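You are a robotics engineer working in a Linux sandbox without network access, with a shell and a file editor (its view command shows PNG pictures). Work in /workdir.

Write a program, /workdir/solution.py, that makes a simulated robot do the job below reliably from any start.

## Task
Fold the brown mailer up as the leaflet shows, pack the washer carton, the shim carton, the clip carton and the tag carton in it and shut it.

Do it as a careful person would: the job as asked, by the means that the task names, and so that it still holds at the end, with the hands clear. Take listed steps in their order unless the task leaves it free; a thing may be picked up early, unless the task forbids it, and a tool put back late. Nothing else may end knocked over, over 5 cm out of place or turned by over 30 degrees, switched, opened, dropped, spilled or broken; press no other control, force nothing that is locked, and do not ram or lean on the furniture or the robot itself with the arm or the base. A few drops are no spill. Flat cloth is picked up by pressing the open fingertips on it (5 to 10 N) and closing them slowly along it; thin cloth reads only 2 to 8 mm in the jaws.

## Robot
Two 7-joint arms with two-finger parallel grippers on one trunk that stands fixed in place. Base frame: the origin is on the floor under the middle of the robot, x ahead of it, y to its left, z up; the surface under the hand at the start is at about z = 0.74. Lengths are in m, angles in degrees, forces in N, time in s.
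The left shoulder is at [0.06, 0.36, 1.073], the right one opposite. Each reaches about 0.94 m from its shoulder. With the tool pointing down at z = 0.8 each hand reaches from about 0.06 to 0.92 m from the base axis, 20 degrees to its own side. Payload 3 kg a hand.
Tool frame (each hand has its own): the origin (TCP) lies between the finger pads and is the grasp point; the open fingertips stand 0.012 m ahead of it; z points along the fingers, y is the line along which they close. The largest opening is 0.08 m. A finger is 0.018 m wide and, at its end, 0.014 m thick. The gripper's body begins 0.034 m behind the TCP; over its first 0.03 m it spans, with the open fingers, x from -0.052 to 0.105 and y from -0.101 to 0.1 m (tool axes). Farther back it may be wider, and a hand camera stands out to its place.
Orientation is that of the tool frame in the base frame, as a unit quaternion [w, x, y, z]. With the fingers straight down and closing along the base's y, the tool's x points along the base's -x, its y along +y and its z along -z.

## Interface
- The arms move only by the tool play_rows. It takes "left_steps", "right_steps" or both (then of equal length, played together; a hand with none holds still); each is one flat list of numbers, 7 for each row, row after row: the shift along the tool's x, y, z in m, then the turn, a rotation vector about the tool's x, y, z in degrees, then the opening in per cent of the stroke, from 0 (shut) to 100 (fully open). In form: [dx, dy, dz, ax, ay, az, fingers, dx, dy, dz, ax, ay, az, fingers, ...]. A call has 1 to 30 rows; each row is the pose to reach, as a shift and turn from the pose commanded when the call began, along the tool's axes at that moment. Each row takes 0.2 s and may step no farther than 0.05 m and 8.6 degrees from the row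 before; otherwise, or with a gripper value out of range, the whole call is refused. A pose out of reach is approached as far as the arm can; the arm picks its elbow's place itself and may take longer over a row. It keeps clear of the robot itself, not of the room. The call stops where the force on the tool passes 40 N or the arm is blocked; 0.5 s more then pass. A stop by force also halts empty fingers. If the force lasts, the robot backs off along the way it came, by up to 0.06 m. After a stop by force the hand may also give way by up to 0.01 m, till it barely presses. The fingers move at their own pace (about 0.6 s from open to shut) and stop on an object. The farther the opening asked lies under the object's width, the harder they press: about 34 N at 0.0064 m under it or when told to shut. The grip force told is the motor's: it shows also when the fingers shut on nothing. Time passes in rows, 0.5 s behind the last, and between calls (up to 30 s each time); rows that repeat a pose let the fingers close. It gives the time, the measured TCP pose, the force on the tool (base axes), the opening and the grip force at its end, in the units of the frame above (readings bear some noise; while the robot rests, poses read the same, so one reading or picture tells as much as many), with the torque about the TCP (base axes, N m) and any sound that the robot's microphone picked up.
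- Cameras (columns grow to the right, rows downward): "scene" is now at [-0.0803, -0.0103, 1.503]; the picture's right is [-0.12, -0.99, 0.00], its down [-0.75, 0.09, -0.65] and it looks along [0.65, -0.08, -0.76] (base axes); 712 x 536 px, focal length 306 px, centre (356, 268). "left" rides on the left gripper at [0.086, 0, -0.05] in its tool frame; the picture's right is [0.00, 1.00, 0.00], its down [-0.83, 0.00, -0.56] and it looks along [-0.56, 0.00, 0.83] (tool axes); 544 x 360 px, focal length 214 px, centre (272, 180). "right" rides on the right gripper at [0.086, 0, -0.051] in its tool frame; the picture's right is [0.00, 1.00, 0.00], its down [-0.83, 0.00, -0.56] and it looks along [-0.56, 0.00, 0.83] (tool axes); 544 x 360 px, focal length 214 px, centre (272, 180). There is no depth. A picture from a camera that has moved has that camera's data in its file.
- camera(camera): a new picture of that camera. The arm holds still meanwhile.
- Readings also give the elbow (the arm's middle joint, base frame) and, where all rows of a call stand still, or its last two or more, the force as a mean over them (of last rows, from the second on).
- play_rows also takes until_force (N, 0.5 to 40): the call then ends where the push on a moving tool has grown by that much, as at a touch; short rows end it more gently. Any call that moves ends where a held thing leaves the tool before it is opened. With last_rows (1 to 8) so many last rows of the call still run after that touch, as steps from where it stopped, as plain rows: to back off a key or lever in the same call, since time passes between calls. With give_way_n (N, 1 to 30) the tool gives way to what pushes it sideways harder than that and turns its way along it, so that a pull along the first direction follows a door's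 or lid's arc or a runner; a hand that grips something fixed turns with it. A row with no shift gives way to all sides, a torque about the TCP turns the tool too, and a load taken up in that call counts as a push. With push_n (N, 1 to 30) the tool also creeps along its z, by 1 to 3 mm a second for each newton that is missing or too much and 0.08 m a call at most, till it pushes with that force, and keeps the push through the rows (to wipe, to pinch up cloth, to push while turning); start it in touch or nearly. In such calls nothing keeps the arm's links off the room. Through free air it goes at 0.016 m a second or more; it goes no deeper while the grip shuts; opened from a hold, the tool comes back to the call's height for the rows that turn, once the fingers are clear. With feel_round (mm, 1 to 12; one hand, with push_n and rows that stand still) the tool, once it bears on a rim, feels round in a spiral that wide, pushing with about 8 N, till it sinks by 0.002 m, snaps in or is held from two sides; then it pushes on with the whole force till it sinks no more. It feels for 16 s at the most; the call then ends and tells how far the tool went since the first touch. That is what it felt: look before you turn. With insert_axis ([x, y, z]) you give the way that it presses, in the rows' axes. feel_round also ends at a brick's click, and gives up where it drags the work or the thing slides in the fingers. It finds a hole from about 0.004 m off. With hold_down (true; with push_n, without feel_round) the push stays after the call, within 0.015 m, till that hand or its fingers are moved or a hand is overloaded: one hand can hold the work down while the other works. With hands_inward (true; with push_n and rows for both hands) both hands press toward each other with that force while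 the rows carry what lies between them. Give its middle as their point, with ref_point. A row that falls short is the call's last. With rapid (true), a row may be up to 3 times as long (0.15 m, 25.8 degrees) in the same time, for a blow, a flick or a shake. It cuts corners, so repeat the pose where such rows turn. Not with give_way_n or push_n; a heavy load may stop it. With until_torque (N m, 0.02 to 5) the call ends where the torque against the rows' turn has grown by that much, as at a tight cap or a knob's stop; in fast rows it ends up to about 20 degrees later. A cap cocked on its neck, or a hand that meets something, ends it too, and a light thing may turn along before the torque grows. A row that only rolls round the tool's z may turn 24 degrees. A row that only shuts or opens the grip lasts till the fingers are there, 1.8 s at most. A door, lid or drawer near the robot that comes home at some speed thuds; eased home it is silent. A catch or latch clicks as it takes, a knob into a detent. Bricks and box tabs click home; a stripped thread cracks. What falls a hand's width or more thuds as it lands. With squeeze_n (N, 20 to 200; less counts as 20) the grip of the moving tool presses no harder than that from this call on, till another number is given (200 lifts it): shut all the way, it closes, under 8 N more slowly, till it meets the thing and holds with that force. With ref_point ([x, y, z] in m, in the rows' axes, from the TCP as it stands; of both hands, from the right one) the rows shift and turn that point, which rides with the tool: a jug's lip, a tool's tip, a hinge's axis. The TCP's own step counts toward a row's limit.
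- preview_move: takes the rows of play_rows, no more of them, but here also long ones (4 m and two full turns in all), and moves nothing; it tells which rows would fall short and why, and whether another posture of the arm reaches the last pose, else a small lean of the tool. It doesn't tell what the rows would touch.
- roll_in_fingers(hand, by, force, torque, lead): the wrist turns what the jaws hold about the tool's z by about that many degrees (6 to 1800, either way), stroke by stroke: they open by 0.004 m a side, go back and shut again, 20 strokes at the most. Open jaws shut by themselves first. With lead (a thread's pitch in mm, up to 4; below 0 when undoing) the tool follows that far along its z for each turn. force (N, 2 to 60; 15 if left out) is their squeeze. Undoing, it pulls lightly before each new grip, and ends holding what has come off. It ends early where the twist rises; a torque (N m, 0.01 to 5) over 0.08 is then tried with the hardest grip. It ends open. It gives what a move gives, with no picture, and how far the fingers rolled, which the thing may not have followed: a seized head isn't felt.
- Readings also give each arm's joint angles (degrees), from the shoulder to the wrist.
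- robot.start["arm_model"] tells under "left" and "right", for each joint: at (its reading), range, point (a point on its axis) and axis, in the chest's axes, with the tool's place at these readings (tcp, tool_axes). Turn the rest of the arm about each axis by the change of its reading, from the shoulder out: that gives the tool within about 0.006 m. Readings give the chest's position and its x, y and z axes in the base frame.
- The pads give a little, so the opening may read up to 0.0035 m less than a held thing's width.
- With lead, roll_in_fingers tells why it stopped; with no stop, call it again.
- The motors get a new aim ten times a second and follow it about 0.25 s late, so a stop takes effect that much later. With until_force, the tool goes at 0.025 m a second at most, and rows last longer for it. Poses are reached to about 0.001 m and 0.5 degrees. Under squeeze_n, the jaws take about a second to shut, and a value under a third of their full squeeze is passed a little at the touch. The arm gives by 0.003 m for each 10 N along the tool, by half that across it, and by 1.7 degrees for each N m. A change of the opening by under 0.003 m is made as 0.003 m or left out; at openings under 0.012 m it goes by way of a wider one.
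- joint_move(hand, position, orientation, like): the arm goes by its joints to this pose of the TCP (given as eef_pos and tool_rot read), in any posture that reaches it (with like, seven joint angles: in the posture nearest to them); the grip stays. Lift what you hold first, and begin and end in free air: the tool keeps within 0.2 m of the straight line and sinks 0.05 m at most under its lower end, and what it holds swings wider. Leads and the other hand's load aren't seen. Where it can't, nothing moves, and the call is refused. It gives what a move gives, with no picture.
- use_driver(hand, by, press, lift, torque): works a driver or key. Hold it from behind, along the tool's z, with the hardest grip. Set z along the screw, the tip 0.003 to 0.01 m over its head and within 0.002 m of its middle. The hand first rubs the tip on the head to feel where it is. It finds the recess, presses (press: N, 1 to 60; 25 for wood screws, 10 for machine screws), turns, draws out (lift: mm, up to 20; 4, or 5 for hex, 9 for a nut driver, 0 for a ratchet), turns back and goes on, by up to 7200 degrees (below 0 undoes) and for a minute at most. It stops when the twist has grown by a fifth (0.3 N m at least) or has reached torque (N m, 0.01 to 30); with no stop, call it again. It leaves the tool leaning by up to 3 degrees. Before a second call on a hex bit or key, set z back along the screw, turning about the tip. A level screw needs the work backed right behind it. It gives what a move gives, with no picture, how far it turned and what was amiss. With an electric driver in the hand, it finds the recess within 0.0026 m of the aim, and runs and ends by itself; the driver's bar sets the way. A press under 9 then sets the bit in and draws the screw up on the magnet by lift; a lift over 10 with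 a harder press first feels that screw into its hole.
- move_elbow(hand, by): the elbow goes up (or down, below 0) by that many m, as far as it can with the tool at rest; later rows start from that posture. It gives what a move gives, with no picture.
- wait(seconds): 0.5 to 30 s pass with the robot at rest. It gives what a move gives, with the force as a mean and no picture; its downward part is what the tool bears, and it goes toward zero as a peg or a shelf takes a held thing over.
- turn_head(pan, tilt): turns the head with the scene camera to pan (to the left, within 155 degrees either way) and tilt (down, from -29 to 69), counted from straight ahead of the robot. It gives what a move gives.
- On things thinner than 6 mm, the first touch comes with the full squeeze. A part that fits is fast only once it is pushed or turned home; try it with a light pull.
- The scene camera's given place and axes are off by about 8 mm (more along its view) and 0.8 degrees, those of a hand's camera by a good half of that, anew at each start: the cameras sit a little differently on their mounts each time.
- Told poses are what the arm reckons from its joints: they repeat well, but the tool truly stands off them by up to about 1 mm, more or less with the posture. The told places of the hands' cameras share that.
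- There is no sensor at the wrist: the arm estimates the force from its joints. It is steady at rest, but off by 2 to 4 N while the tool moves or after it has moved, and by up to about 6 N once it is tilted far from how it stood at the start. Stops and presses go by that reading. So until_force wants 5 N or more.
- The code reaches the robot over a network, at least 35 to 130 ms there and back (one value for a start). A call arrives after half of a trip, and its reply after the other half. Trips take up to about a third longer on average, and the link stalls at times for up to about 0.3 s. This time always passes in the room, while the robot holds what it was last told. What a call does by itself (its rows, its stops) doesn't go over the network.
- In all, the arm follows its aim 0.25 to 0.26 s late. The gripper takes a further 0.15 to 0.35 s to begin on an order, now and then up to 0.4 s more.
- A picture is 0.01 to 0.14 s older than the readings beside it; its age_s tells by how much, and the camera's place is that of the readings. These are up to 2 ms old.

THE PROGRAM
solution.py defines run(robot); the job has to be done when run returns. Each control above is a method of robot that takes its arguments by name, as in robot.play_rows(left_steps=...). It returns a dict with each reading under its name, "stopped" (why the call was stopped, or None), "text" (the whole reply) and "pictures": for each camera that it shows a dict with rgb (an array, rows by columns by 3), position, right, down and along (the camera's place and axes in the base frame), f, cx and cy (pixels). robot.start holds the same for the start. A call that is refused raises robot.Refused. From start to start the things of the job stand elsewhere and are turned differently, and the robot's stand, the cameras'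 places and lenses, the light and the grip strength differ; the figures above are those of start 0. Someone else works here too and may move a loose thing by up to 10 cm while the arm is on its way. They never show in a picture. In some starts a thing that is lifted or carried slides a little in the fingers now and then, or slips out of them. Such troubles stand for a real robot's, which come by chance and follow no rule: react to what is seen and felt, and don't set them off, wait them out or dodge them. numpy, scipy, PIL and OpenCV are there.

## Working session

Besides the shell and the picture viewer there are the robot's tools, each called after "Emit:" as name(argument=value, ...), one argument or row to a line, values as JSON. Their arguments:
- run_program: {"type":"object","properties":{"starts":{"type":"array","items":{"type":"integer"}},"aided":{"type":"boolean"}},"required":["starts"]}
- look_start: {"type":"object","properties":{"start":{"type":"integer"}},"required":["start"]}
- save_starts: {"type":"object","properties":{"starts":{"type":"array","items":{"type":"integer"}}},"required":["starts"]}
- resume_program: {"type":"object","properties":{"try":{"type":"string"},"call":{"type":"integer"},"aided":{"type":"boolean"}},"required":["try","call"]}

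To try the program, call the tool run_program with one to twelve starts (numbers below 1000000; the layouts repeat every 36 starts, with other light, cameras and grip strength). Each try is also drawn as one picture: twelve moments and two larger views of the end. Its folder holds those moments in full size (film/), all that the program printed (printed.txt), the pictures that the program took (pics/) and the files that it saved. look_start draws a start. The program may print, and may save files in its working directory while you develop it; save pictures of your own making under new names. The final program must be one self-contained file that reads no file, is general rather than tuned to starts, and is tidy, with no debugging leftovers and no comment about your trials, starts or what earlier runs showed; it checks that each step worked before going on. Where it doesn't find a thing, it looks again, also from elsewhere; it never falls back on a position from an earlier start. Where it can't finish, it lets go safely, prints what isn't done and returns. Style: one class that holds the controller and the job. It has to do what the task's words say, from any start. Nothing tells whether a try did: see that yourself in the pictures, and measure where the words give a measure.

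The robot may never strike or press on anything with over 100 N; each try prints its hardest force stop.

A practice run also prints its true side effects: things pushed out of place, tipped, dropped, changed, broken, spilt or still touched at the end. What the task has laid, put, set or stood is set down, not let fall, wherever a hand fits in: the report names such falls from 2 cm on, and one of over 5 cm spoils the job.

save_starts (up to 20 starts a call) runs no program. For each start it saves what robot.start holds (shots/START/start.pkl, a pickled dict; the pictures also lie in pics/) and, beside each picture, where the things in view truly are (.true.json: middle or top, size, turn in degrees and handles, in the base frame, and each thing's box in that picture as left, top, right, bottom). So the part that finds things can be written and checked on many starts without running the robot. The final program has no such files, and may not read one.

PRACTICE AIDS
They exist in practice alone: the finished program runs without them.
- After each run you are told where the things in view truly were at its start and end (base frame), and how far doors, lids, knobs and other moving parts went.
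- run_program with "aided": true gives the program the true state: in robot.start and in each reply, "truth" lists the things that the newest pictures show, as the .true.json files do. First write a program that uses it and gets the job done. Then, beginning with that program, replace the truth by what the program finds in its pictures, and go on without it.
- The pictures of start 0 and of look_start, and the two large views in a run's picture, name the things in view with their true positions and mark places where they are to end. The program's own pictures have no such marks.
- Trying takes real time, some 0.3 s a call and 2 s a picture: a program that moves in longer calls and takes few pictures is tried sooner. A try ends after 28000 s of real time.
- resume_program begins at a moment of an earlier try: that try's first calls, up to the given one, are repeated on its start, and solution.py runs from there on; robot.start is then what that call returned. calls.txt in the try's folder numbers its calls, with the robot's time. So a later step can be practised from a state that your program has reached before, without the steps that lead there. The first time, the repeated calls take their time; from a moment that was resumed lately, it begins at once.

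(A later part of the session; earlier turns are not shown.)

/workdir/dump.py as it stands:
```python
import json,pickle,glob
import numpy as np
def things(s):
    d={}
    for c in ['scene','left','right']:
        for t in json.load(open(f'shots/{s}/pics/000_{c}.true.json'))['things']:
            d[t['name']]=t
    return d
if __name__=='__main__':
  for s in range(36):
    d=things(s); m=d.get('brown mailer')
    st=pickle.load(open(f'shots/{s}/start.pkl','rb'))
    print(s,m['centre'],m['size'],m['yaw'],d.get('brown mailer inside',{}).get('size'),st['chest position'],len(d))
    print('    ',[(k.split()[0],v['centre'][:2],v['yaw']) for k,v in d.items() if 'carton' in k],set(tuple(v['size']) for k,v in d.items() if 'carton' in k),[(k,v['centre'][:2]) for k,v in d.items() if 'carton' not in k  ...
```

View /workdir/m1.png

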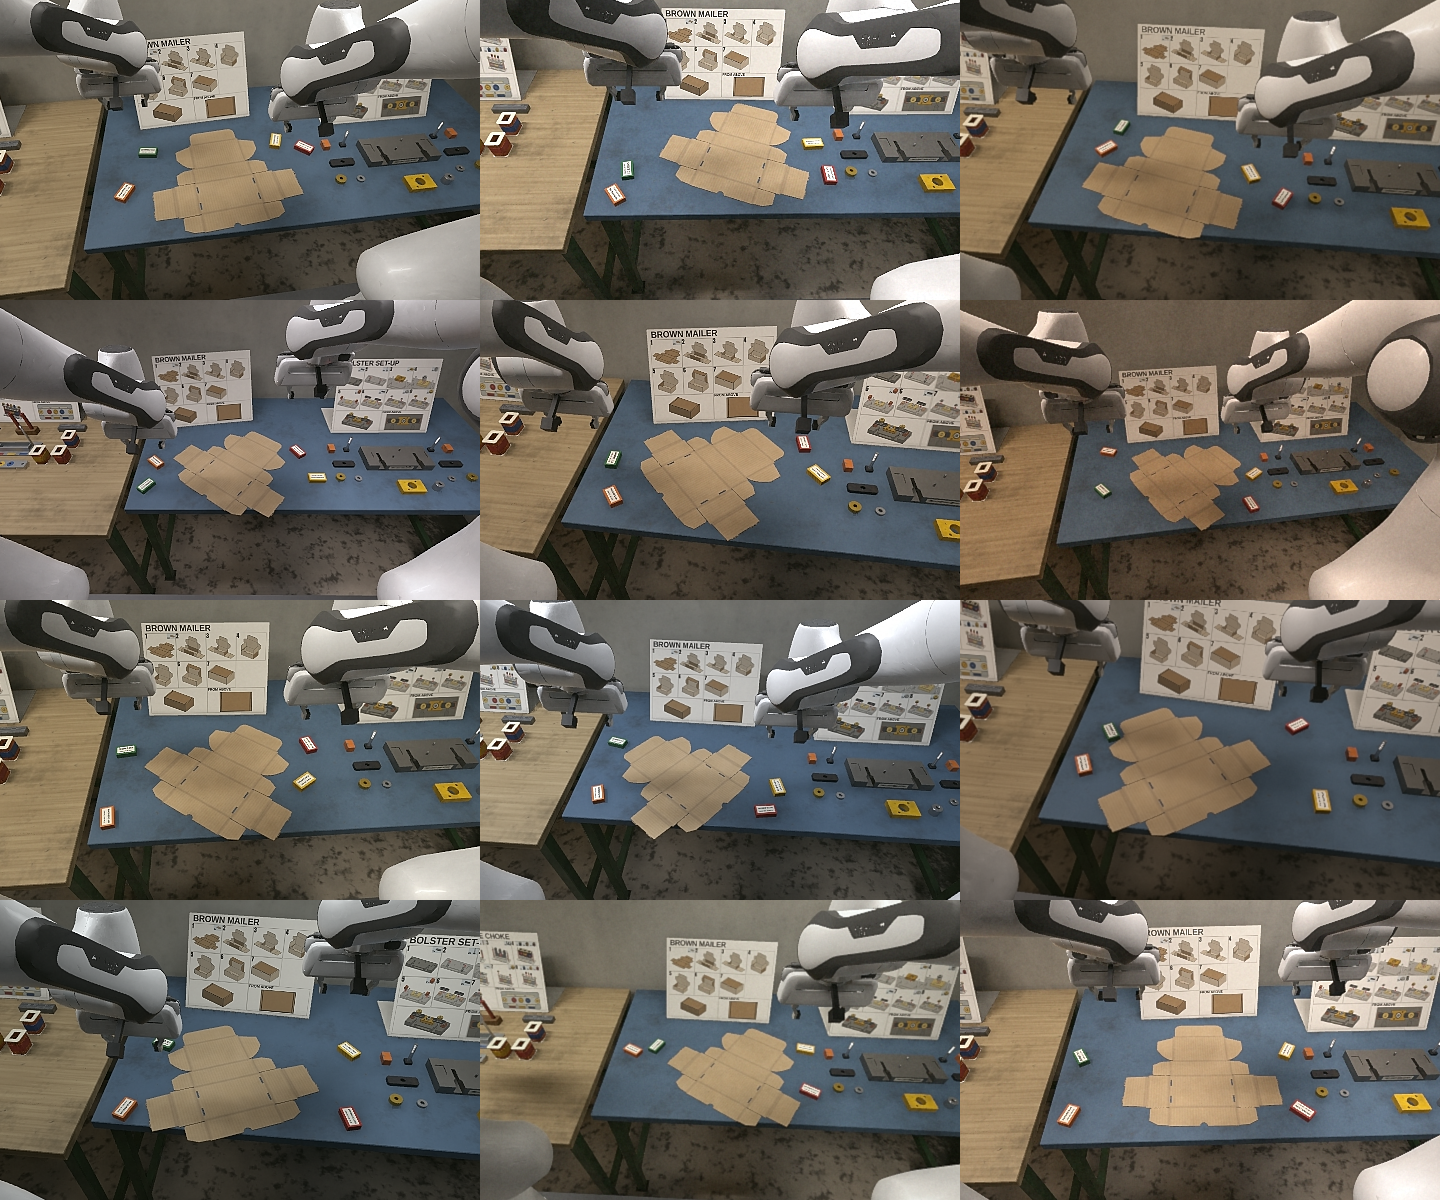

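View /workdir/m2.png

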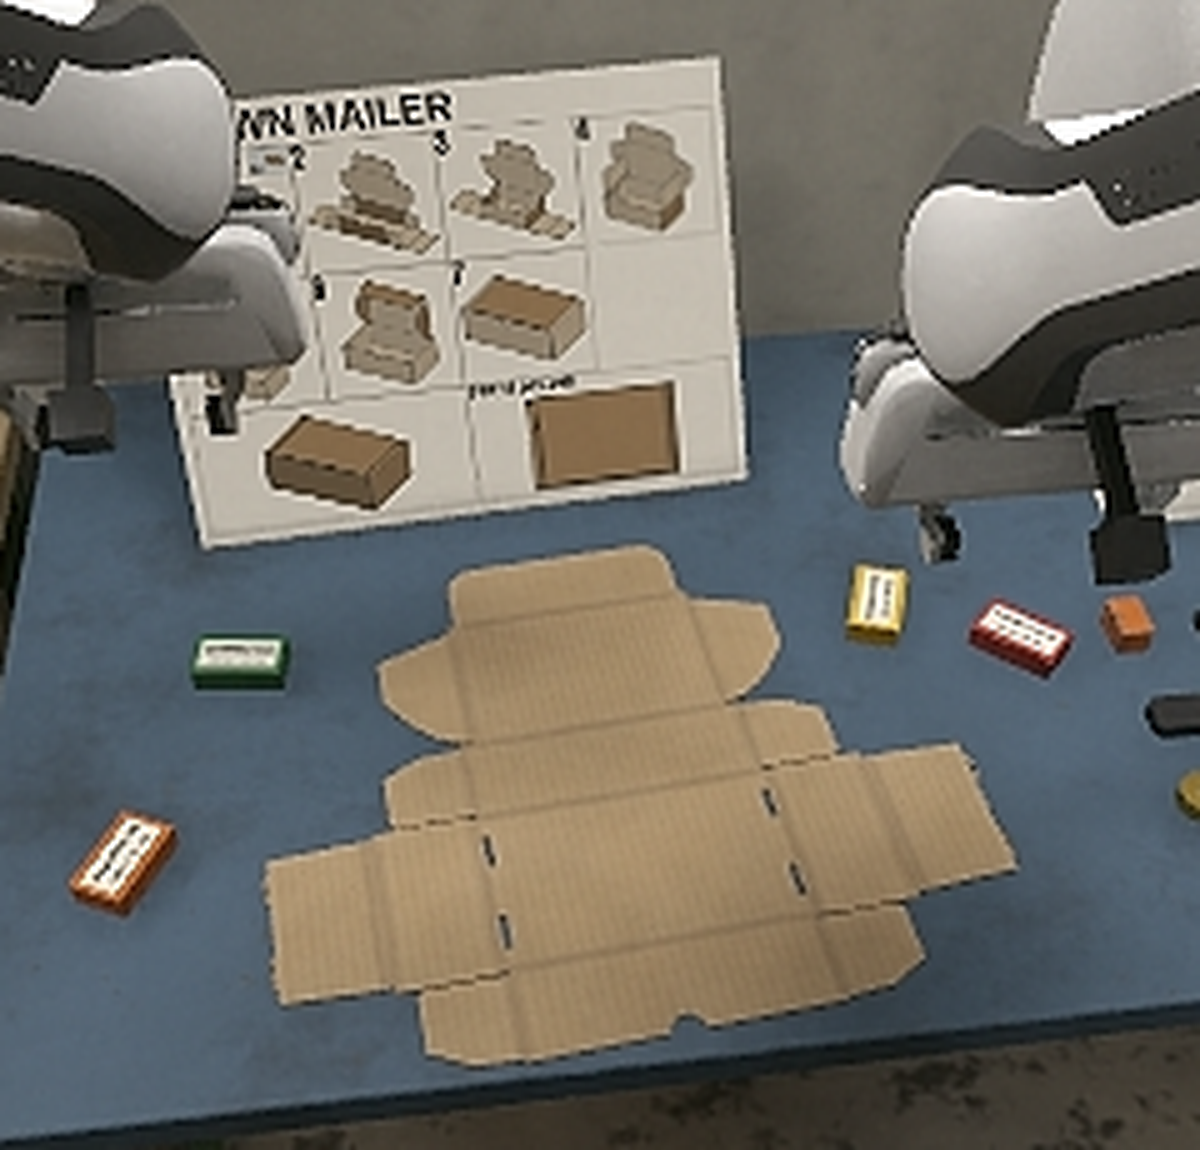

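```bash
cd /workdir; pip list 2>/dev/null
cat > lib0.py <<'E'
import numpy as np, json, pickle
from scipy.spatial.transform import Rotation as Rot, Slerp
np.set_printoptions(precision=4, suppress=True, linewidth=200)
def unit(v):
    v=np.asarray(v,float); return v/np.linalg.norm(v)
def frame(z,x):
    z=unit(z); x=np.asarray(x,float); x=unit(x-z*(x@z)); return np.column_stack([x,np.cross(z,x),z])
def rot(axis,deg): return Rot.from_rotvec(unit(axis)*np.radians(deg)).as_matrix()
def q2R(q): return Rot.from_quat([q[1],q[2],q[3],q[0]]).as_matrix()
def R2q(R):
    q=Rot.from_matrix(R).as_quat(); return [float(q[3]),float(q[0]),float(q[1]),float(q[2])]
class B:
    def __init__(s,robot):
        s.r=robot; s.last=robot.start; s.cmd={}; s.grip={}; s.T={}
        for h in ('left','right'):
            s.cmd[h]=s.pose(h); w=s.last[h+'_gripper_width']
            s.grip[h]=0 if s.last[h+'_grasp_force']>10 else min(100,max(0,w/0.08*100))
        s.note(s.last)
    def note(s,r):
        s.last=r
        tr=r.get('truth')
        if tr:
            if isinstance(tr,dict): tr=tr.get('things',[])
            for t in tr: s.T[t['name'].replace('brown mailer ','')]=dict(t,t=r.get('t'))
        return r
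    def pose(s,h): return np.array(s.last[h+'_eef_pos']),q2R(s.last[h+'_tool_rot'])
    def force(s,h): return np.array(s.last[h+'_wrist_force'])
    def go(s,left=None,right=None,step=0.03,turn=8,hold=0,**kw):
        ways={h:(w if isinstance(w,list) else [w]) for h,w in (('left',left),('right',right)) if w is not None}
        n=max(len(w) for w in ways.values())
        rows={h:[] for h in ways}; cur={h:(*s.cmd[h],s.grip[h]) for h in ways}
        for i in range(n):
            k=1; nxt={}
            for h,w in ways.items():
                t=w[min(i,len(w)-1)]; p,R=np.asarray(t[0],float),t[1]; g=t[2] if len(t)>2 else cur[h][2]
                rv=Rot.from_matrix(cur[h][1].T@R).as_rotvec(); nxt[h]=(p,R,g,rv)
                k=max(k,int(np.ceil(np.linalg.norm(p-cur[h][0])/step-1e-6)),int(np.ceil(np.degrees(np.linalg.norm(rv))/turn-1e-6)))
            for h in ways:
                p,R,g,rv=nxt[h]
                for j in range(1,k+1):
                    rows[h].append((cur[h][0]+(p-cur[h][0])*j/k,cur[h][1]@Rot.from_rotvec(rv*j/k).as_matrix(),g))
                cur[h]=(p,R,g)
        for h in ways: rows[h]+=[rows[h][-1]]*hold
        N=len(next(iter(rows.values())))
        for a in range(0,N,30):
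            args={}
            for h in ways:
                p0,R0=s.cmd[h]; fl=[]
                for p,R,g in rows[h][a:a+30]:
                    fl+=[*(R0.T@(p-p0)),*np.degrees(Rot.from_matrix(R0.T@R).as_rotvec()),g]
                args[h+'_steps']=[float(x) for x in fl]
            r=s.note(s.r.play_rows(**args,**kw))
            for h in ways:
                p,R,g=rows[h][a:a+30][-1]; s.cmd[h]=(p,R); s.grip[h]=g
            if r['stopped'] or 'push_n' in kw or 'give_way_n' in kw:
                for h in ways: s.cmd[h]=s.pose(h)
            if r['stopped']:
                print('   stopped:',r['stopped']); return r
        return r
    def jm(s,h,p,R,like=None):
        kw={} if like is None else {'like':[float(x) for x in like]}
        r=s.note(s.r.joint_move(hand=h,position=[float(x) for x in p],orientation=R2q(R),**kw)); s.cmd[h]=s.pose(h); return r
    def cam(s,c):
        r=s.r.camera(camera=c); l=s.last; s.note(r)
        if 'left_eef_pos' not in r: s.last=l
        return r['pictures'][c]
E
cat > e1.py <<'E'
def run(robot):
    b=B(robot)
    print(type(robot.start.get('truth')), str(robot.start.get('truth'))[:300])
    D=frame([0,0,-1],[-1,0,0])
    r=b.go(left=([0.55,0.3,1.0],D),right=([0.5,-0.3,1.0],D))
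    print(r.keys(), r['text'], r['pictures'].keys() if 'pictures' in r else None, len(r.get('truth',[])))
    b.cam('scene')
    # leaflet
    for y in (-0.09,0.05):
        b.go(left=([0.78,y,0.93],frame([0.5,0,-0.87],[-1,0,0])))
        b.cam('left')
    b.go(left=([0.72,-0.02,0.93],frame([0.5,0,-0.87],[-1,0,0])))
    b.cam('left')
    b.go(left=([0.55,0.3,1.0],D))
    V=frame([-0.56,0,-0.83],[-1,0,0])
    for x,y,z in ((0.58,-0.1,1.0),(0.52,-0.22,0.85),(0.7,-0.17,0.85)):
        r=b.go(right=([x,y,z],V)); print(r['text'])
        b.cam('right')
    b.go(right=([0.5,-0.1,1.0],D,0))
    b.go(left=([0.5,0.1,0.94],frame([0,-0.83,-0.56],[0,1,0])))
    b.cam('left')
    b.go(right=([0.5,-0.1,1.0],frame([0,0,-1],[0,-1,0]),0))
    b.cam('left')
    r=b.go(right=([0.5,-0.1,1.0],frame([0,0,-1],[0,-1,0]),100),hold=4)
    r=robot.camera(camera='left'); print(r.keys(), r['text'])
E
cat lib0.py e1.py > solution.py
```

```text
(no output)
```

Emit:
run_program(
  starts=[0],
  aided=true,
)

```text
start 0: the program ran to its end; ended at 30 s after 22 calls; force stops 0; side effects: none; picture: runs/003_start0/film.png
truly, at the start (base frame, m): brown mailer middle [0.487, -0.1, 0.741], turned -85.0 degrees; washer carton middle [0.525, 0.219, 0.749], turned -28.0 degrees; brown mailer inside top [0.491, -0.099, 0.743], turned -85.0 degrees; shim carton middle [0.692, 0.153, 0.749], turned -98.0 degrees; clip carton middle [0.646, -0.391, 0.749], turned -133.0 degrees; tag carton middle [0.691, -0.298, 0.749], turned -19.0 degrees; brown mailer right inner wall middle [0.505, -0.298, 0.741], turned to 0.0 degrees (shut 90.0, open 0.0); brown mailer right wall top middle [0.502, -0.264, 0.741], turned to 0.0 degrees (shut 90.0, open 0.0); brown mailer right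 outer wall middle [0.499, -0.229, 0.741], turned to -0.0 degrees (shut 90.0, open 0.0); brown mailer right front ear middle [0.409, -0.228, 0.741], turned to -0.0 degrees (shut 90.0, open 0.0); brown mailer left lid wing middle [0.657, 0.026, 0.741], turned to 0.0 degrees (shut 90.0, open 0.0); brown mailer right back ear middle [0.587, -0.212, 0.741], turned to 0.0 degrees (shut 90.0, open 0.0); brown mailer left back ear middle [0.565, 0.029, 0.741], turned to 0.0 degrees (shut 90.0, open 0.0); knurled nut middle [0.488, -0.465, 0.749], turned -90.0 degrees; brown mailer left inner wall middle [0.469, 0.099, 0.741], turned to 0.0 degrees (shut 90.0, open 0.0); brown mailer left wall top middle [0.472, 0.065, 0.741], turned to 0.0 degrees (shut 90.0, open 0.0)
truly, at the end (base frame, m): brown mailer middle [0.487, -0.1, 0.741], turned -85.0 degrees; washer carton middle [0.525, 0.219, 0.749], turned -28.0 degrees; brown mailer inside top [0.491, -0.099, 0.743], turned -85.0 degrees; shim carton middle [0.692, 0.153, 0.749], turned -98.0 degrees; clip carton middle [0.646, -0.391, 0.749], turned -133.0 degrees; tag carton middle [0.691, -0.298, 0.749], turned -19.0 degrees; brown mailer left inner wall middle [0.469, 0.099, 0.741], turned to 0.0 degrees (shut 90.0, open 0.0); brown mailer left wall top middle [0.472, 0.065, 0.741], turned to 0.0 degrees (shut 90.0, open 0.0); brown mailer left outer wall middle [0.475, 0.03, 0.741], turned to -0.0 degrees (shut 90.0, open 0.0); brown mailer left back ear middle [0.565, 0.029, 0.741], turned to 0.0 degrees (shut 90.0, open 0.0); brown mailer left front ear middle [0.387, 0.013, 0.741], turned to -0.0 degrees (shut 90.0, open 0.0); brown mailer left lid wing middle [0.657, 0.026, 0.741], turned to 0.0 degrees (shut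 90.0, open 0.0); brown mailer back wall middle [0.577, -0.092, 0.741], turned to -0.0 degrees (shut 90.0, open 0.0); brown mailer front wall middle [0.397, -0.108, 0.741], turned to 0.0 degrees (shut 90.0, open 0.0); brown mailer right outer wall middle [0.499, -0.229, 0.741], turned to -0.0 degrees (shut 90.0, open 0.0); brown mailer right back ear middle [0.587, -0.212, 0.741], turned to 0.0 degrees (shut 90.0, open 0.0)
truly, parts that move: brown mailer right inner wall turns from 90 (shut) to 0 (open) degrees: 0 at the start, 0 to 0 on the way, 0 at the end; brown mailer right wall top turns from 90 (shut) to 0 (open) degrees: 0 at the start, 0 to 0 on the way, 0 at the end; brown mailer right outer wall turns from 90 (shut) to 0 (open) degrees: -0 at the start, -0 to -0 on the way, -0 at the end; brown mailer right front ear turns from 90 (shut) to 0 (open) degrees: -0 at the start, -0 to -0 on the way, -0 at the end; brown mailer left lid wing turns from 90 (shut) to 0 (open) degrees: 0 at the start, 0 to 0 on the way, 0 at the end; brown mailer right back ear turns from 90 (shut) to 0 (open) degrees: 0 at the start, 0 to 0 on the way, 0 at the end; brown mailer left back ear turns from 90 (shut) to 0 (open) degrees: 0 at the start, 0 to 0 on the way, 0 at the end; brown mailer left inner wall turns from 90 (shut) to 0 (open) degrees: 0 at the start, 0 to 0 on the way, 0 at the end
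, 0.3007, 1.0004]
left_tool_rot: [0.001, -0.001, 1.0, 0.0]
left_wrist_force: [1.9, -0.2, -1.0]
left_wrist_torque: [0.04, 0.27, -0.1]
left_gripper_width: 0.08
left_grasp_force: 0.1
left_joint angles: [10.1, -4.0, -3.1, 134.6, -0.4, 49.4, 7.2]
left_elbow: [0.12, 0.354, 1.3939]
right_eef_pos: [0.5803, -0.1, 1.0005]
right_tool_rot: [-0.291, 0.001, 0.957, -0.002]
right_wrist_force: [-0.4, -0.4, -0.2]
right_wrist_torque: [0.25, -0.07, -0.28]
right_gripper_width: 0.08
right_grasp_force: 0.0
right_joint angles: [12.8, 30.4, 11.9, 85.2, 7.4, 96.0, 23.6]
right_elbow: [0.2799, -0.293, 1.3049]
right joints allow a turn about the tool's z of: [100.0, -270.0]
chest position: [-0.0, -0.0, 1.0729]
chest axes: [[1.0, 0.0, 0.0], [0.0, 1.0, 0.0], [0.0, 0.0, 1.0]]
head pan, tilt: [-7.1, 49.4]
t: 16.8
left_eef_pos: [0.55, 0.3009, 1.0002]
left_tool_rot: [0.0, -0.001, 1.0, 0.0]
left_wrist_force: [1.7, -1.7, -0.8]
left_wrist_torque: [0.25, 0.26, -0.1]
left_gripper_width: 0.08
left_grasp_force: 0.0
left_joint angles: [10.1, -4.0, -3.2, 134.5, -0.3, 49.5, 7.2]
left_elbow: [0.12, 0.354, 1.3939]
right_eef_pos: [0.5199, -0.2202, 0.8503]
right_tool_rot: [-0.292, 0.001, 0.957, 0.001]
right_wrist_force: [0.4, -0.2, -1.1]
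right_wrist_torque: [0.15, 0.23, -0.28]
right_gripper_width: 0.08
right_grasp_force: 0.0
right_joint angles: [6.5, 26.7, 7.8, 115.0, 4.9, 71.6, 11.7]
right_elbow: [0.272, -0.324, 1.3191]
right joints allow a turn about the tool's z of: [140.0, -260.0]
chest position: [-0.0, 0.0001, 1.0729]
chest axes: [[1.0, 0.0, 0.0001], [0.0, 1.0, -0.0001], [-0.0001, 0.0001, 1.0]]
head pan, tilt: [-7.0, 49.4]
t: 18.9
left_eef_pos: [0.5502, 0.3009, 1.0001]
left_tool_rot: [0.0, -0.001, 1.0, 0.0]
left_wrist_force: [-0.2, -0.4, 0.6]
left_wrist_torque: [0.12, 0.11, -0.11]
left_gripper_width: 0.08
left_grasp_force: 0.0
left_joint angles: [10.0, -4.0, -3.2, 134.5, -0.3, 49.4, 7.2]
left_elbow: [0.12, 0.354, 1.3939]
right_eef_pos: [0.7001, -0.17, 0.8495]
right_tool_rot: [-0.292, 0.001, 0.956, -0.001]
right_wrist_force: [0.7, 0.2, -1.1]
right_wrist_torque: [0.11, -0.03, -0.01]
right_gripper_width: 0.08
right_grasp_force: 0.0
right_joint angles: [10.6, 63.3, 6.9, 49.7, 2.4, 100.0, 15.3]
right_elbow: [0.3719, -0.292, 1.142]
right joints allow a turn about the tool's z of: [110.0, -240.0]
chest position: [0.0002, -0.0, 1.0729]
chest axes: [[1.0, 0.0001, -0.0001], [-0.0001, 1.0, 0.0], [0.0001, 0.0, 1.0]]
head pan, tilt: [-7.1, 49.4]
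dict_keys(['stopped', 'text', 'taken', 'truth', 'pictures']) taken
```

```bash
cd /workdir; ls runs runs/003_start0 runs/003_start0/*/; cat runs/003_start0/calls.txt | cut -c1-200; head -c 2500 runs/003_start0/printed.txt
cat > mont.py <<'E'
import sys,glob
from PIL import Image, ImageDraw
# mont.py out cols scale files...
out,cols,sc=sys.argv[1],int(sys.argv[2]),float(sys.argv[3]); fs=sys.argv[4:]
ims=[]
for f in fs:
    m=Image.open(f).convert('RGB'); m=m.resize((int(m.width*sc),int(m.height*sc)),Image.LANCZOS); ImageDraw.Draw(m).text((3,3),'/'.join(f.split('/')[-3::2]),fill=(255,255,0)); ims.append(m)
w=max(m.width for m in ims); h=max(m.height for m in ims)
W=Image.new('RGB',(w*cols,h*((len(ims)+cols-1)//cols)))
for i,m in enumerate(ims): W.paste(m,(w*(i%cols),h*(i//cols)))
W.save(out)
E
```

```text
runs:
003_start0

runs/003_start0:
calls.txt
film
film.png
pics
printed.txt
solution.py

runs/003_start0/film/:
00_0s.png
01_2s.png
02_2s.png
03_8s.png
04_8s.png
05_15s.png
06_15s.png
07_21s.png
08_21s.png
09_28s.png
10_28s.png
11_30s.png

runs/003_start0/pics/:
000_left.json
000_left.png
000_right.json
000_right.png
000_scene.json
000_scene.png
002_scene.json
002_scene.png
004_left.json
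004_left.png
007_left.json
007_left.png
009_left.json
009_left.png
013_right.json
013_right.png
015_right.json
015_right.png
017_right.json
017_right.png
021_left.json
021_left.png
024_left.json
024_left.png
026_left.json
026_left.png
1 1.8 s play_rows
2 1.8 s camera
3 6.3 s play_rows
4 6.4 s camera
5 7.9 s play_rows
6 7.9 s camera
7 9.4 s play_rows
8 9.5 s camera
9 12.6 s play_rows
10 14.8 s play_rows
11 14.8 s camera
12 16.8 s play_rows
13 16.8 s camera
14 18.9 s play_rows
15 19.0 s camera
16 21.3 s play_rows
17 25.2 s play_rows
18 25.3 s camera
19 28.2 s play_rows
20 28.3 s camera
21 30.4 s play_rows
22 30.5 s camera
<class 'list'> [{'name': 'brown mailer', 'centre': [0.487, -0.1, 0.741], 'size': [0.196, 0.118, 0.003], 'yaw': -85.0, 'tilt': 0, 'foot_top_z': [0.74, 0.743]}, {'name': 'washer carton', 'centre': [0.525, 0.219, 0.749], 'size': [0.062, 0.036, 0.018], 'yaw': -28.0, 'tilt': 0, 'foot_top_z': [0.74, 0.758]}, {'name': 'b
dict_keys(['stopped', 'text', 't', 'left_eef_pos', 'left_tool_rot', 'left_wrist_force', 'left_wrist_torque', 'left_gripper_width', 'left_grasp_force', 'left_joint angles', 'left_elbow', 'right_eef_pos', 'right_tool_rot', 'right_wrist_force', 'right_wrist_torque', 'right_gripper_width', 'right_grasp_force', 'right_joint angles', 'right_elbow', "left joints allow a turn about the tool's z of", "right joints allow a turn about the tool's z of", 'chest position', 'chest axes', 'head pan, tilt', 'truth', 'pictures']) t: 1.8
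left_eef_pos: [0.55, 0.3006, 1.0001]
left_tool_rot: [0.001, 0.0, 1.0, -0.001]
left_wrist_force: [2.0, -1.7, 0.7]
left_wrist_torque: [0.21, 0.11, -0.18]
left_gripper_width: 0.08
left_grasp_force: 0.1
left_joint angles: [8.6, -4.1, -1.7, 134.6, 0.0, 49.3, 6.9]
left_elbow: [0.1201, 0.3531, 1.3939]
right_eef_pos: [0.5004, -0.3004, 0.9999]
right_tool_rot: [-0.002, 0.0, 1.0, 0.0]
right_wrist_force: [0.5, 0.3, 0.7]
right_wrist_torque: [0.01, -0.03, -0.1]
right_gripper_width: 0.08
right_grasp_force: 0.1
right_joint angles: [3.7, -12.1, 4.0, 143.5, 1.1, 48.7, 6.9]
right_elbow: [0.074, -0.3529, 1.399]
left joints allow a turn about the tool's z of: [210.0, -110.0]
right joints allow a turn about the tool's z of: [110.0, -220.0]
chest position: [0.0001, -0.0001, 1.0729]
chest axes: [[1.0, 0.0, 0.0], [0.0, 1.0, 0.0001], [0.0, -0.0001, 1.0]]
head pan, tilt: [-7.1, 49.4] dict_keys([]) 16
t: 14.8
left_eef_pos: [0.5501, 0.3007, 1.0004]
left_tool_rot: [0.001, -0.001, 1.0, 0.0]
left_wrist_force: [1.9, -0.2, -1.0]
left_wrist_torque: [0.04, 0.27, -0.1]
left_gripper_width: 0.08
left_grasp_force: 0.1
left_joint angles: [10.1, -4.0, -3.1, 134.6, -0.4, 49.4, 7.2]
left_elbow: [0.12, 0.354, 1.3939]
right_eef_pos: [0.5803, -0.1, 1.0005]
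right_tool_rot: [-0.291, 0.001, 0.957, -0.002]
right_wrist_force: [-0.4, -0.4, -0.2]
right_wrist_torque: [0.25, -0.07, -0.28]
right_gripper_width: 0.08
right_grasp_force: 0.0
right_joint angles: [12.8, 30.4, 11.9, 85.2, 7.4, 96.0, 23.6]
right_elbow: [0.2799, -0.293, 1.3049]
right joints allow a turn about the tool's z of: [100.0, -270.0]
chest position: [-0.0, -0.0, 1.0729]
chest axes: [[1.0, 0.0, 0.0], [0.0, 1.0, 0.0], [0.0,
```

View /workdir/runs/003_start0/film.png

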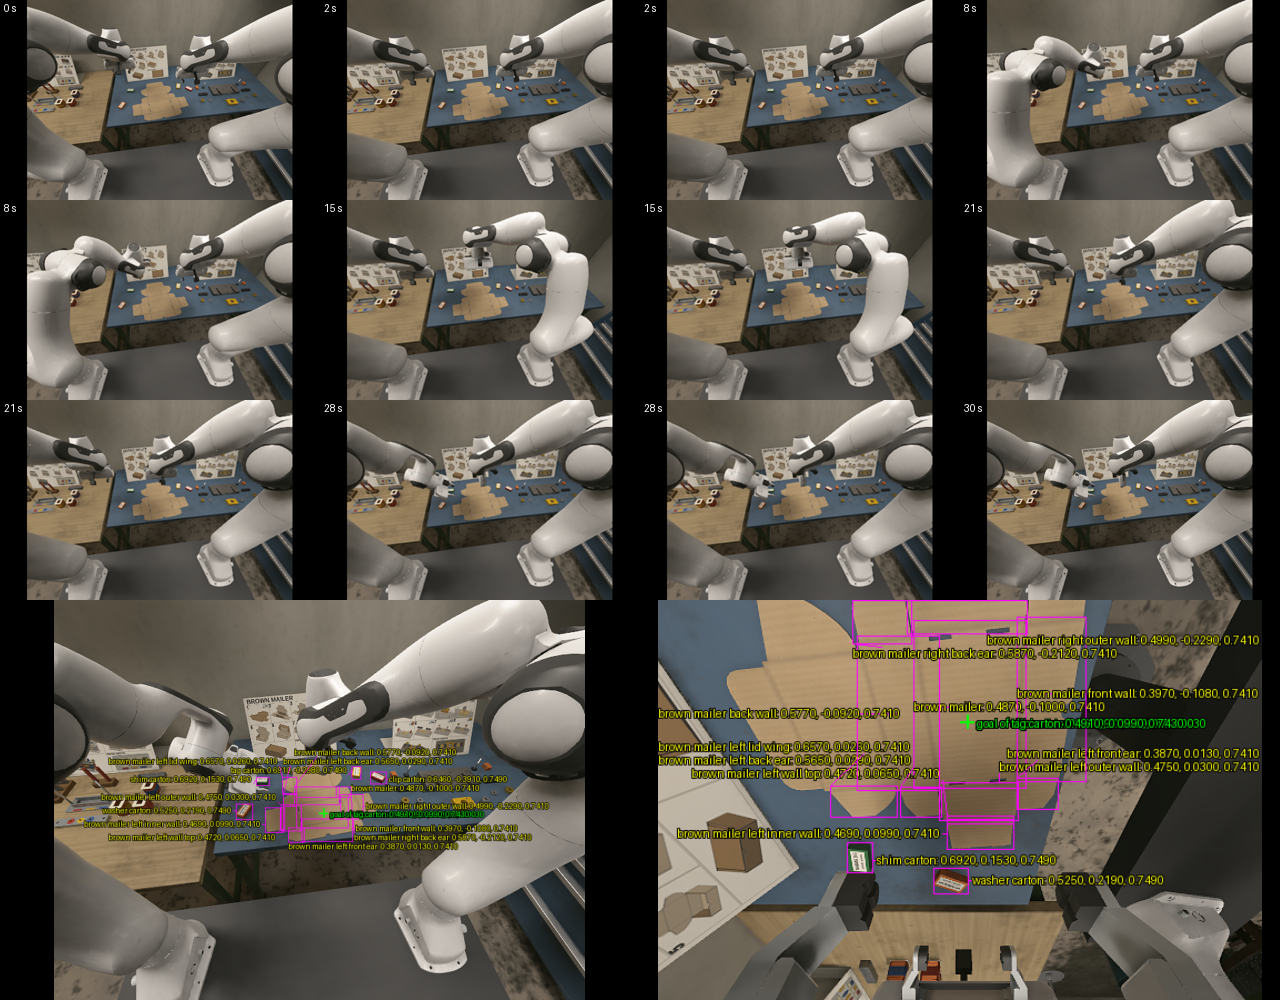

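```bash
cd /workdir; python3 -c "
from PIL import Image
P='runs/003_start0/pics/'
ims=[Image.open(P+f).rotate(180).resize((1088,720),Image.LANCZOS) for f in ['004_left.png','007_left.png']]
W=Image.new('RGB',(1088,1440))
for i,m in enumerate(ims): W.paste(m,(0,720*i))
W.save('m1.png')"
P=runs/003_start0/pics; python3 mont.py m2.png 2 1.5 $P/009_left.png $P/013_right.png $P/015_right.png $P/017_right.png
```

```text
(no output)
```

View /workdir/m1.png

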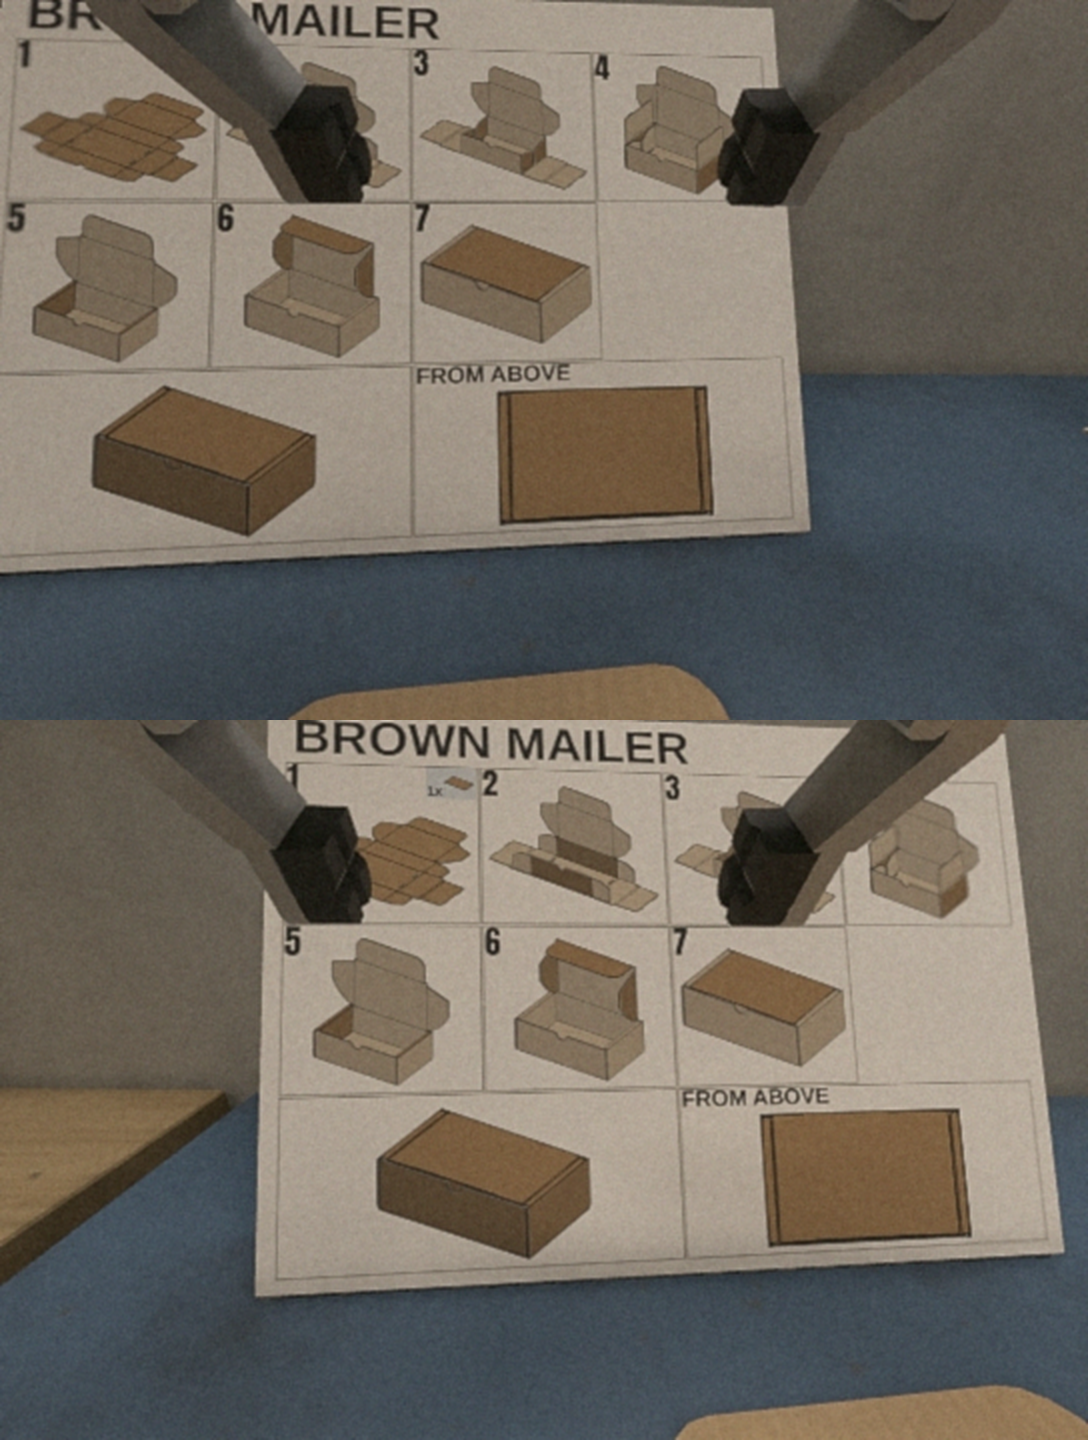

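View /workdir/m2.png

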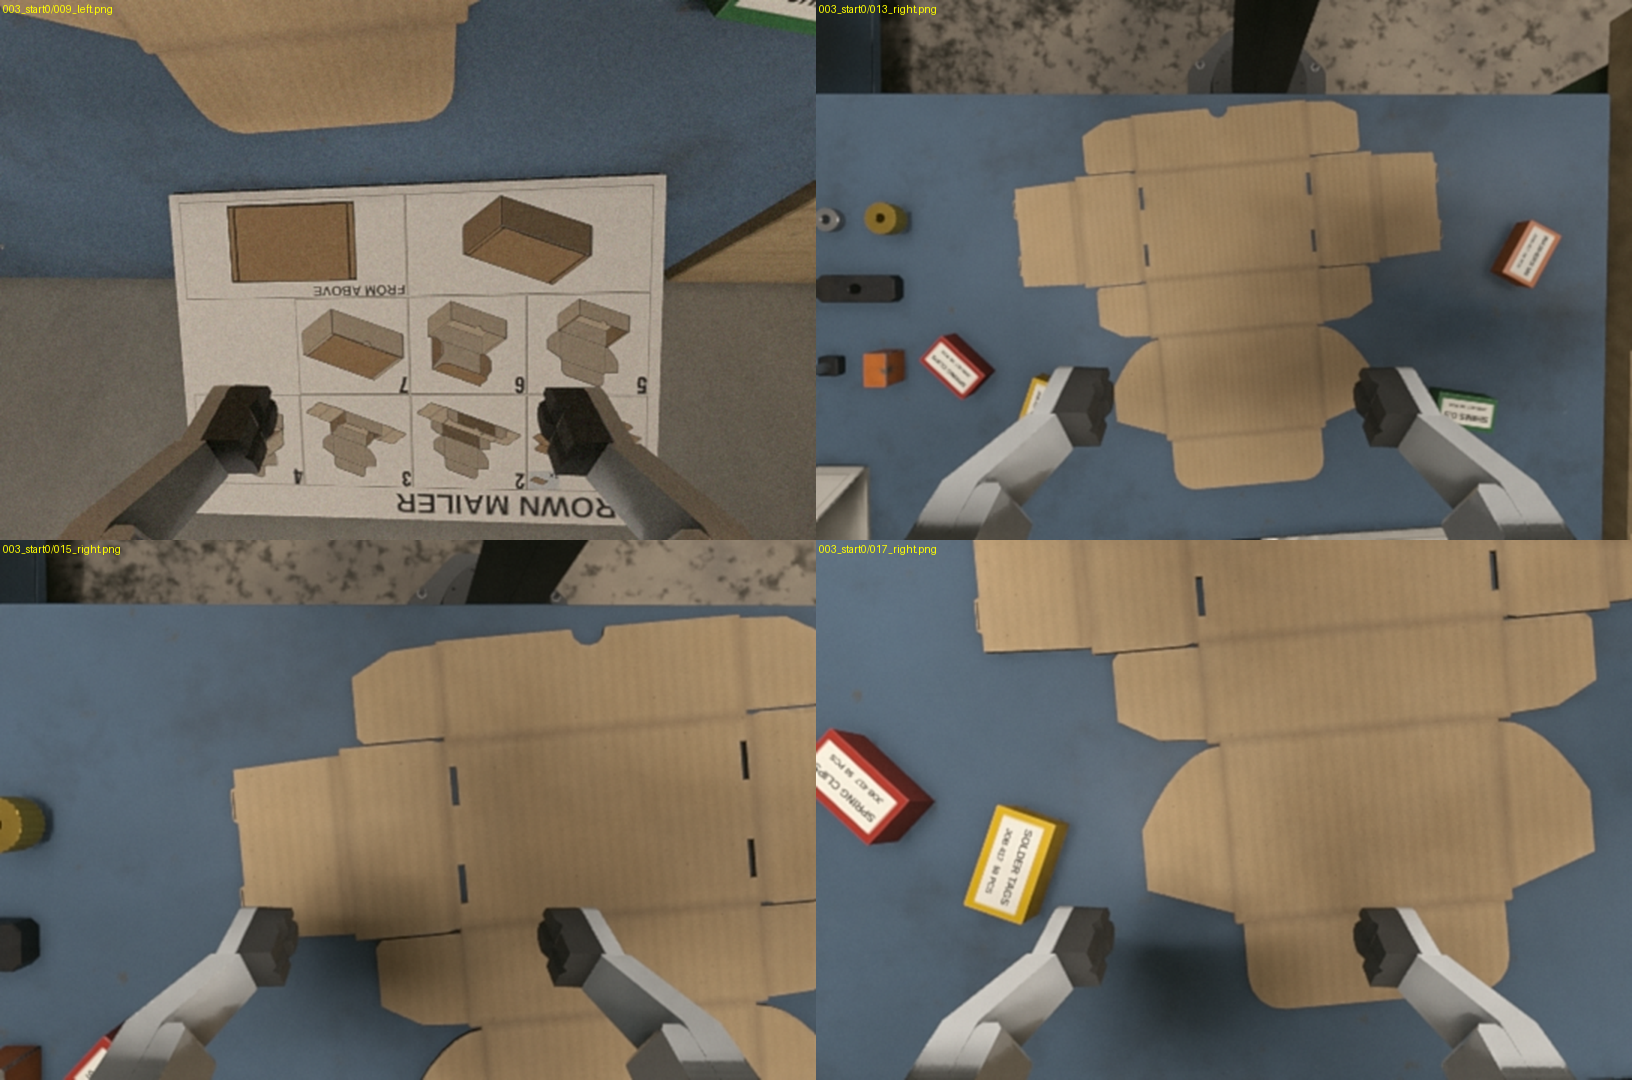

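```bash
cd /workdir
cat > vis.py <<'E'
import numpy as np, json, cv2
from PIL import Image
def load(p):
    d=json.load(open(p[:-4]+'.json')); d={k:np.array(v) for k,v in d.items()}; d['rgb']=np.array(Image.open(p).convert('RGB')); return d
def proj(c,P):
    d=np.asarray(P)-c['position']; z=d@c['along']
    return np.stack([c['cx']+c['f']*(d@c['right'])/z,c['cy']+c['f']*(d@c['down'])/z],-1)
def rect(c,o,yaw,ur,vr,res,z):
    u,v=np.meshgrid(np.arange(ur[0],ur[1],res),np.arange(vr[1],vr[0],-res)); a=np.radians(yaw)
    P=np.stack([o[0]+u*np.cos(a)-v*np.sin(a),o[1]+u*np.sin(a)+v*np.cos(a),u*0+z],-1)
    q=(proj(c,P)-0.5).astype(np.float32); return cv2.remap(c['rgb'],q[...,0],q[...,1],cv2.INTER_CUBIC)
E
python3 - <<'E'
from vis import *
out=[]
for f in ['015','017']:
    c=load(f'runs/003_start0/pics/{f}_right.png'); res=0.0003333
    im=rect(c,(0.487,-0.1),-85,(-0.02,0.25),(-0.14,0.31),res,0.743).copy()
    for u in range(-20,250,10):
        x=int(round((u/1000+0.02)/res))
        for v in range(-140,310,10):
            y=int(round((0.31-v/1000)/res)); cv2.circle(im,(x,y),2 if (u%50==0 and v%50==0) else 1,(0,255,0) if (u%50==0 or v%50==0) else (255,255,255),-1)
            if u%50==0 and v%50==0: cv2.putText(im,f'{u},{v}',(x+2,y-3),0,0.35,(0,0,0))
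    out.append(im)
Image.fromarray(np.hstack(out)).save('m1.png')
E
```

```text
(no output)
```

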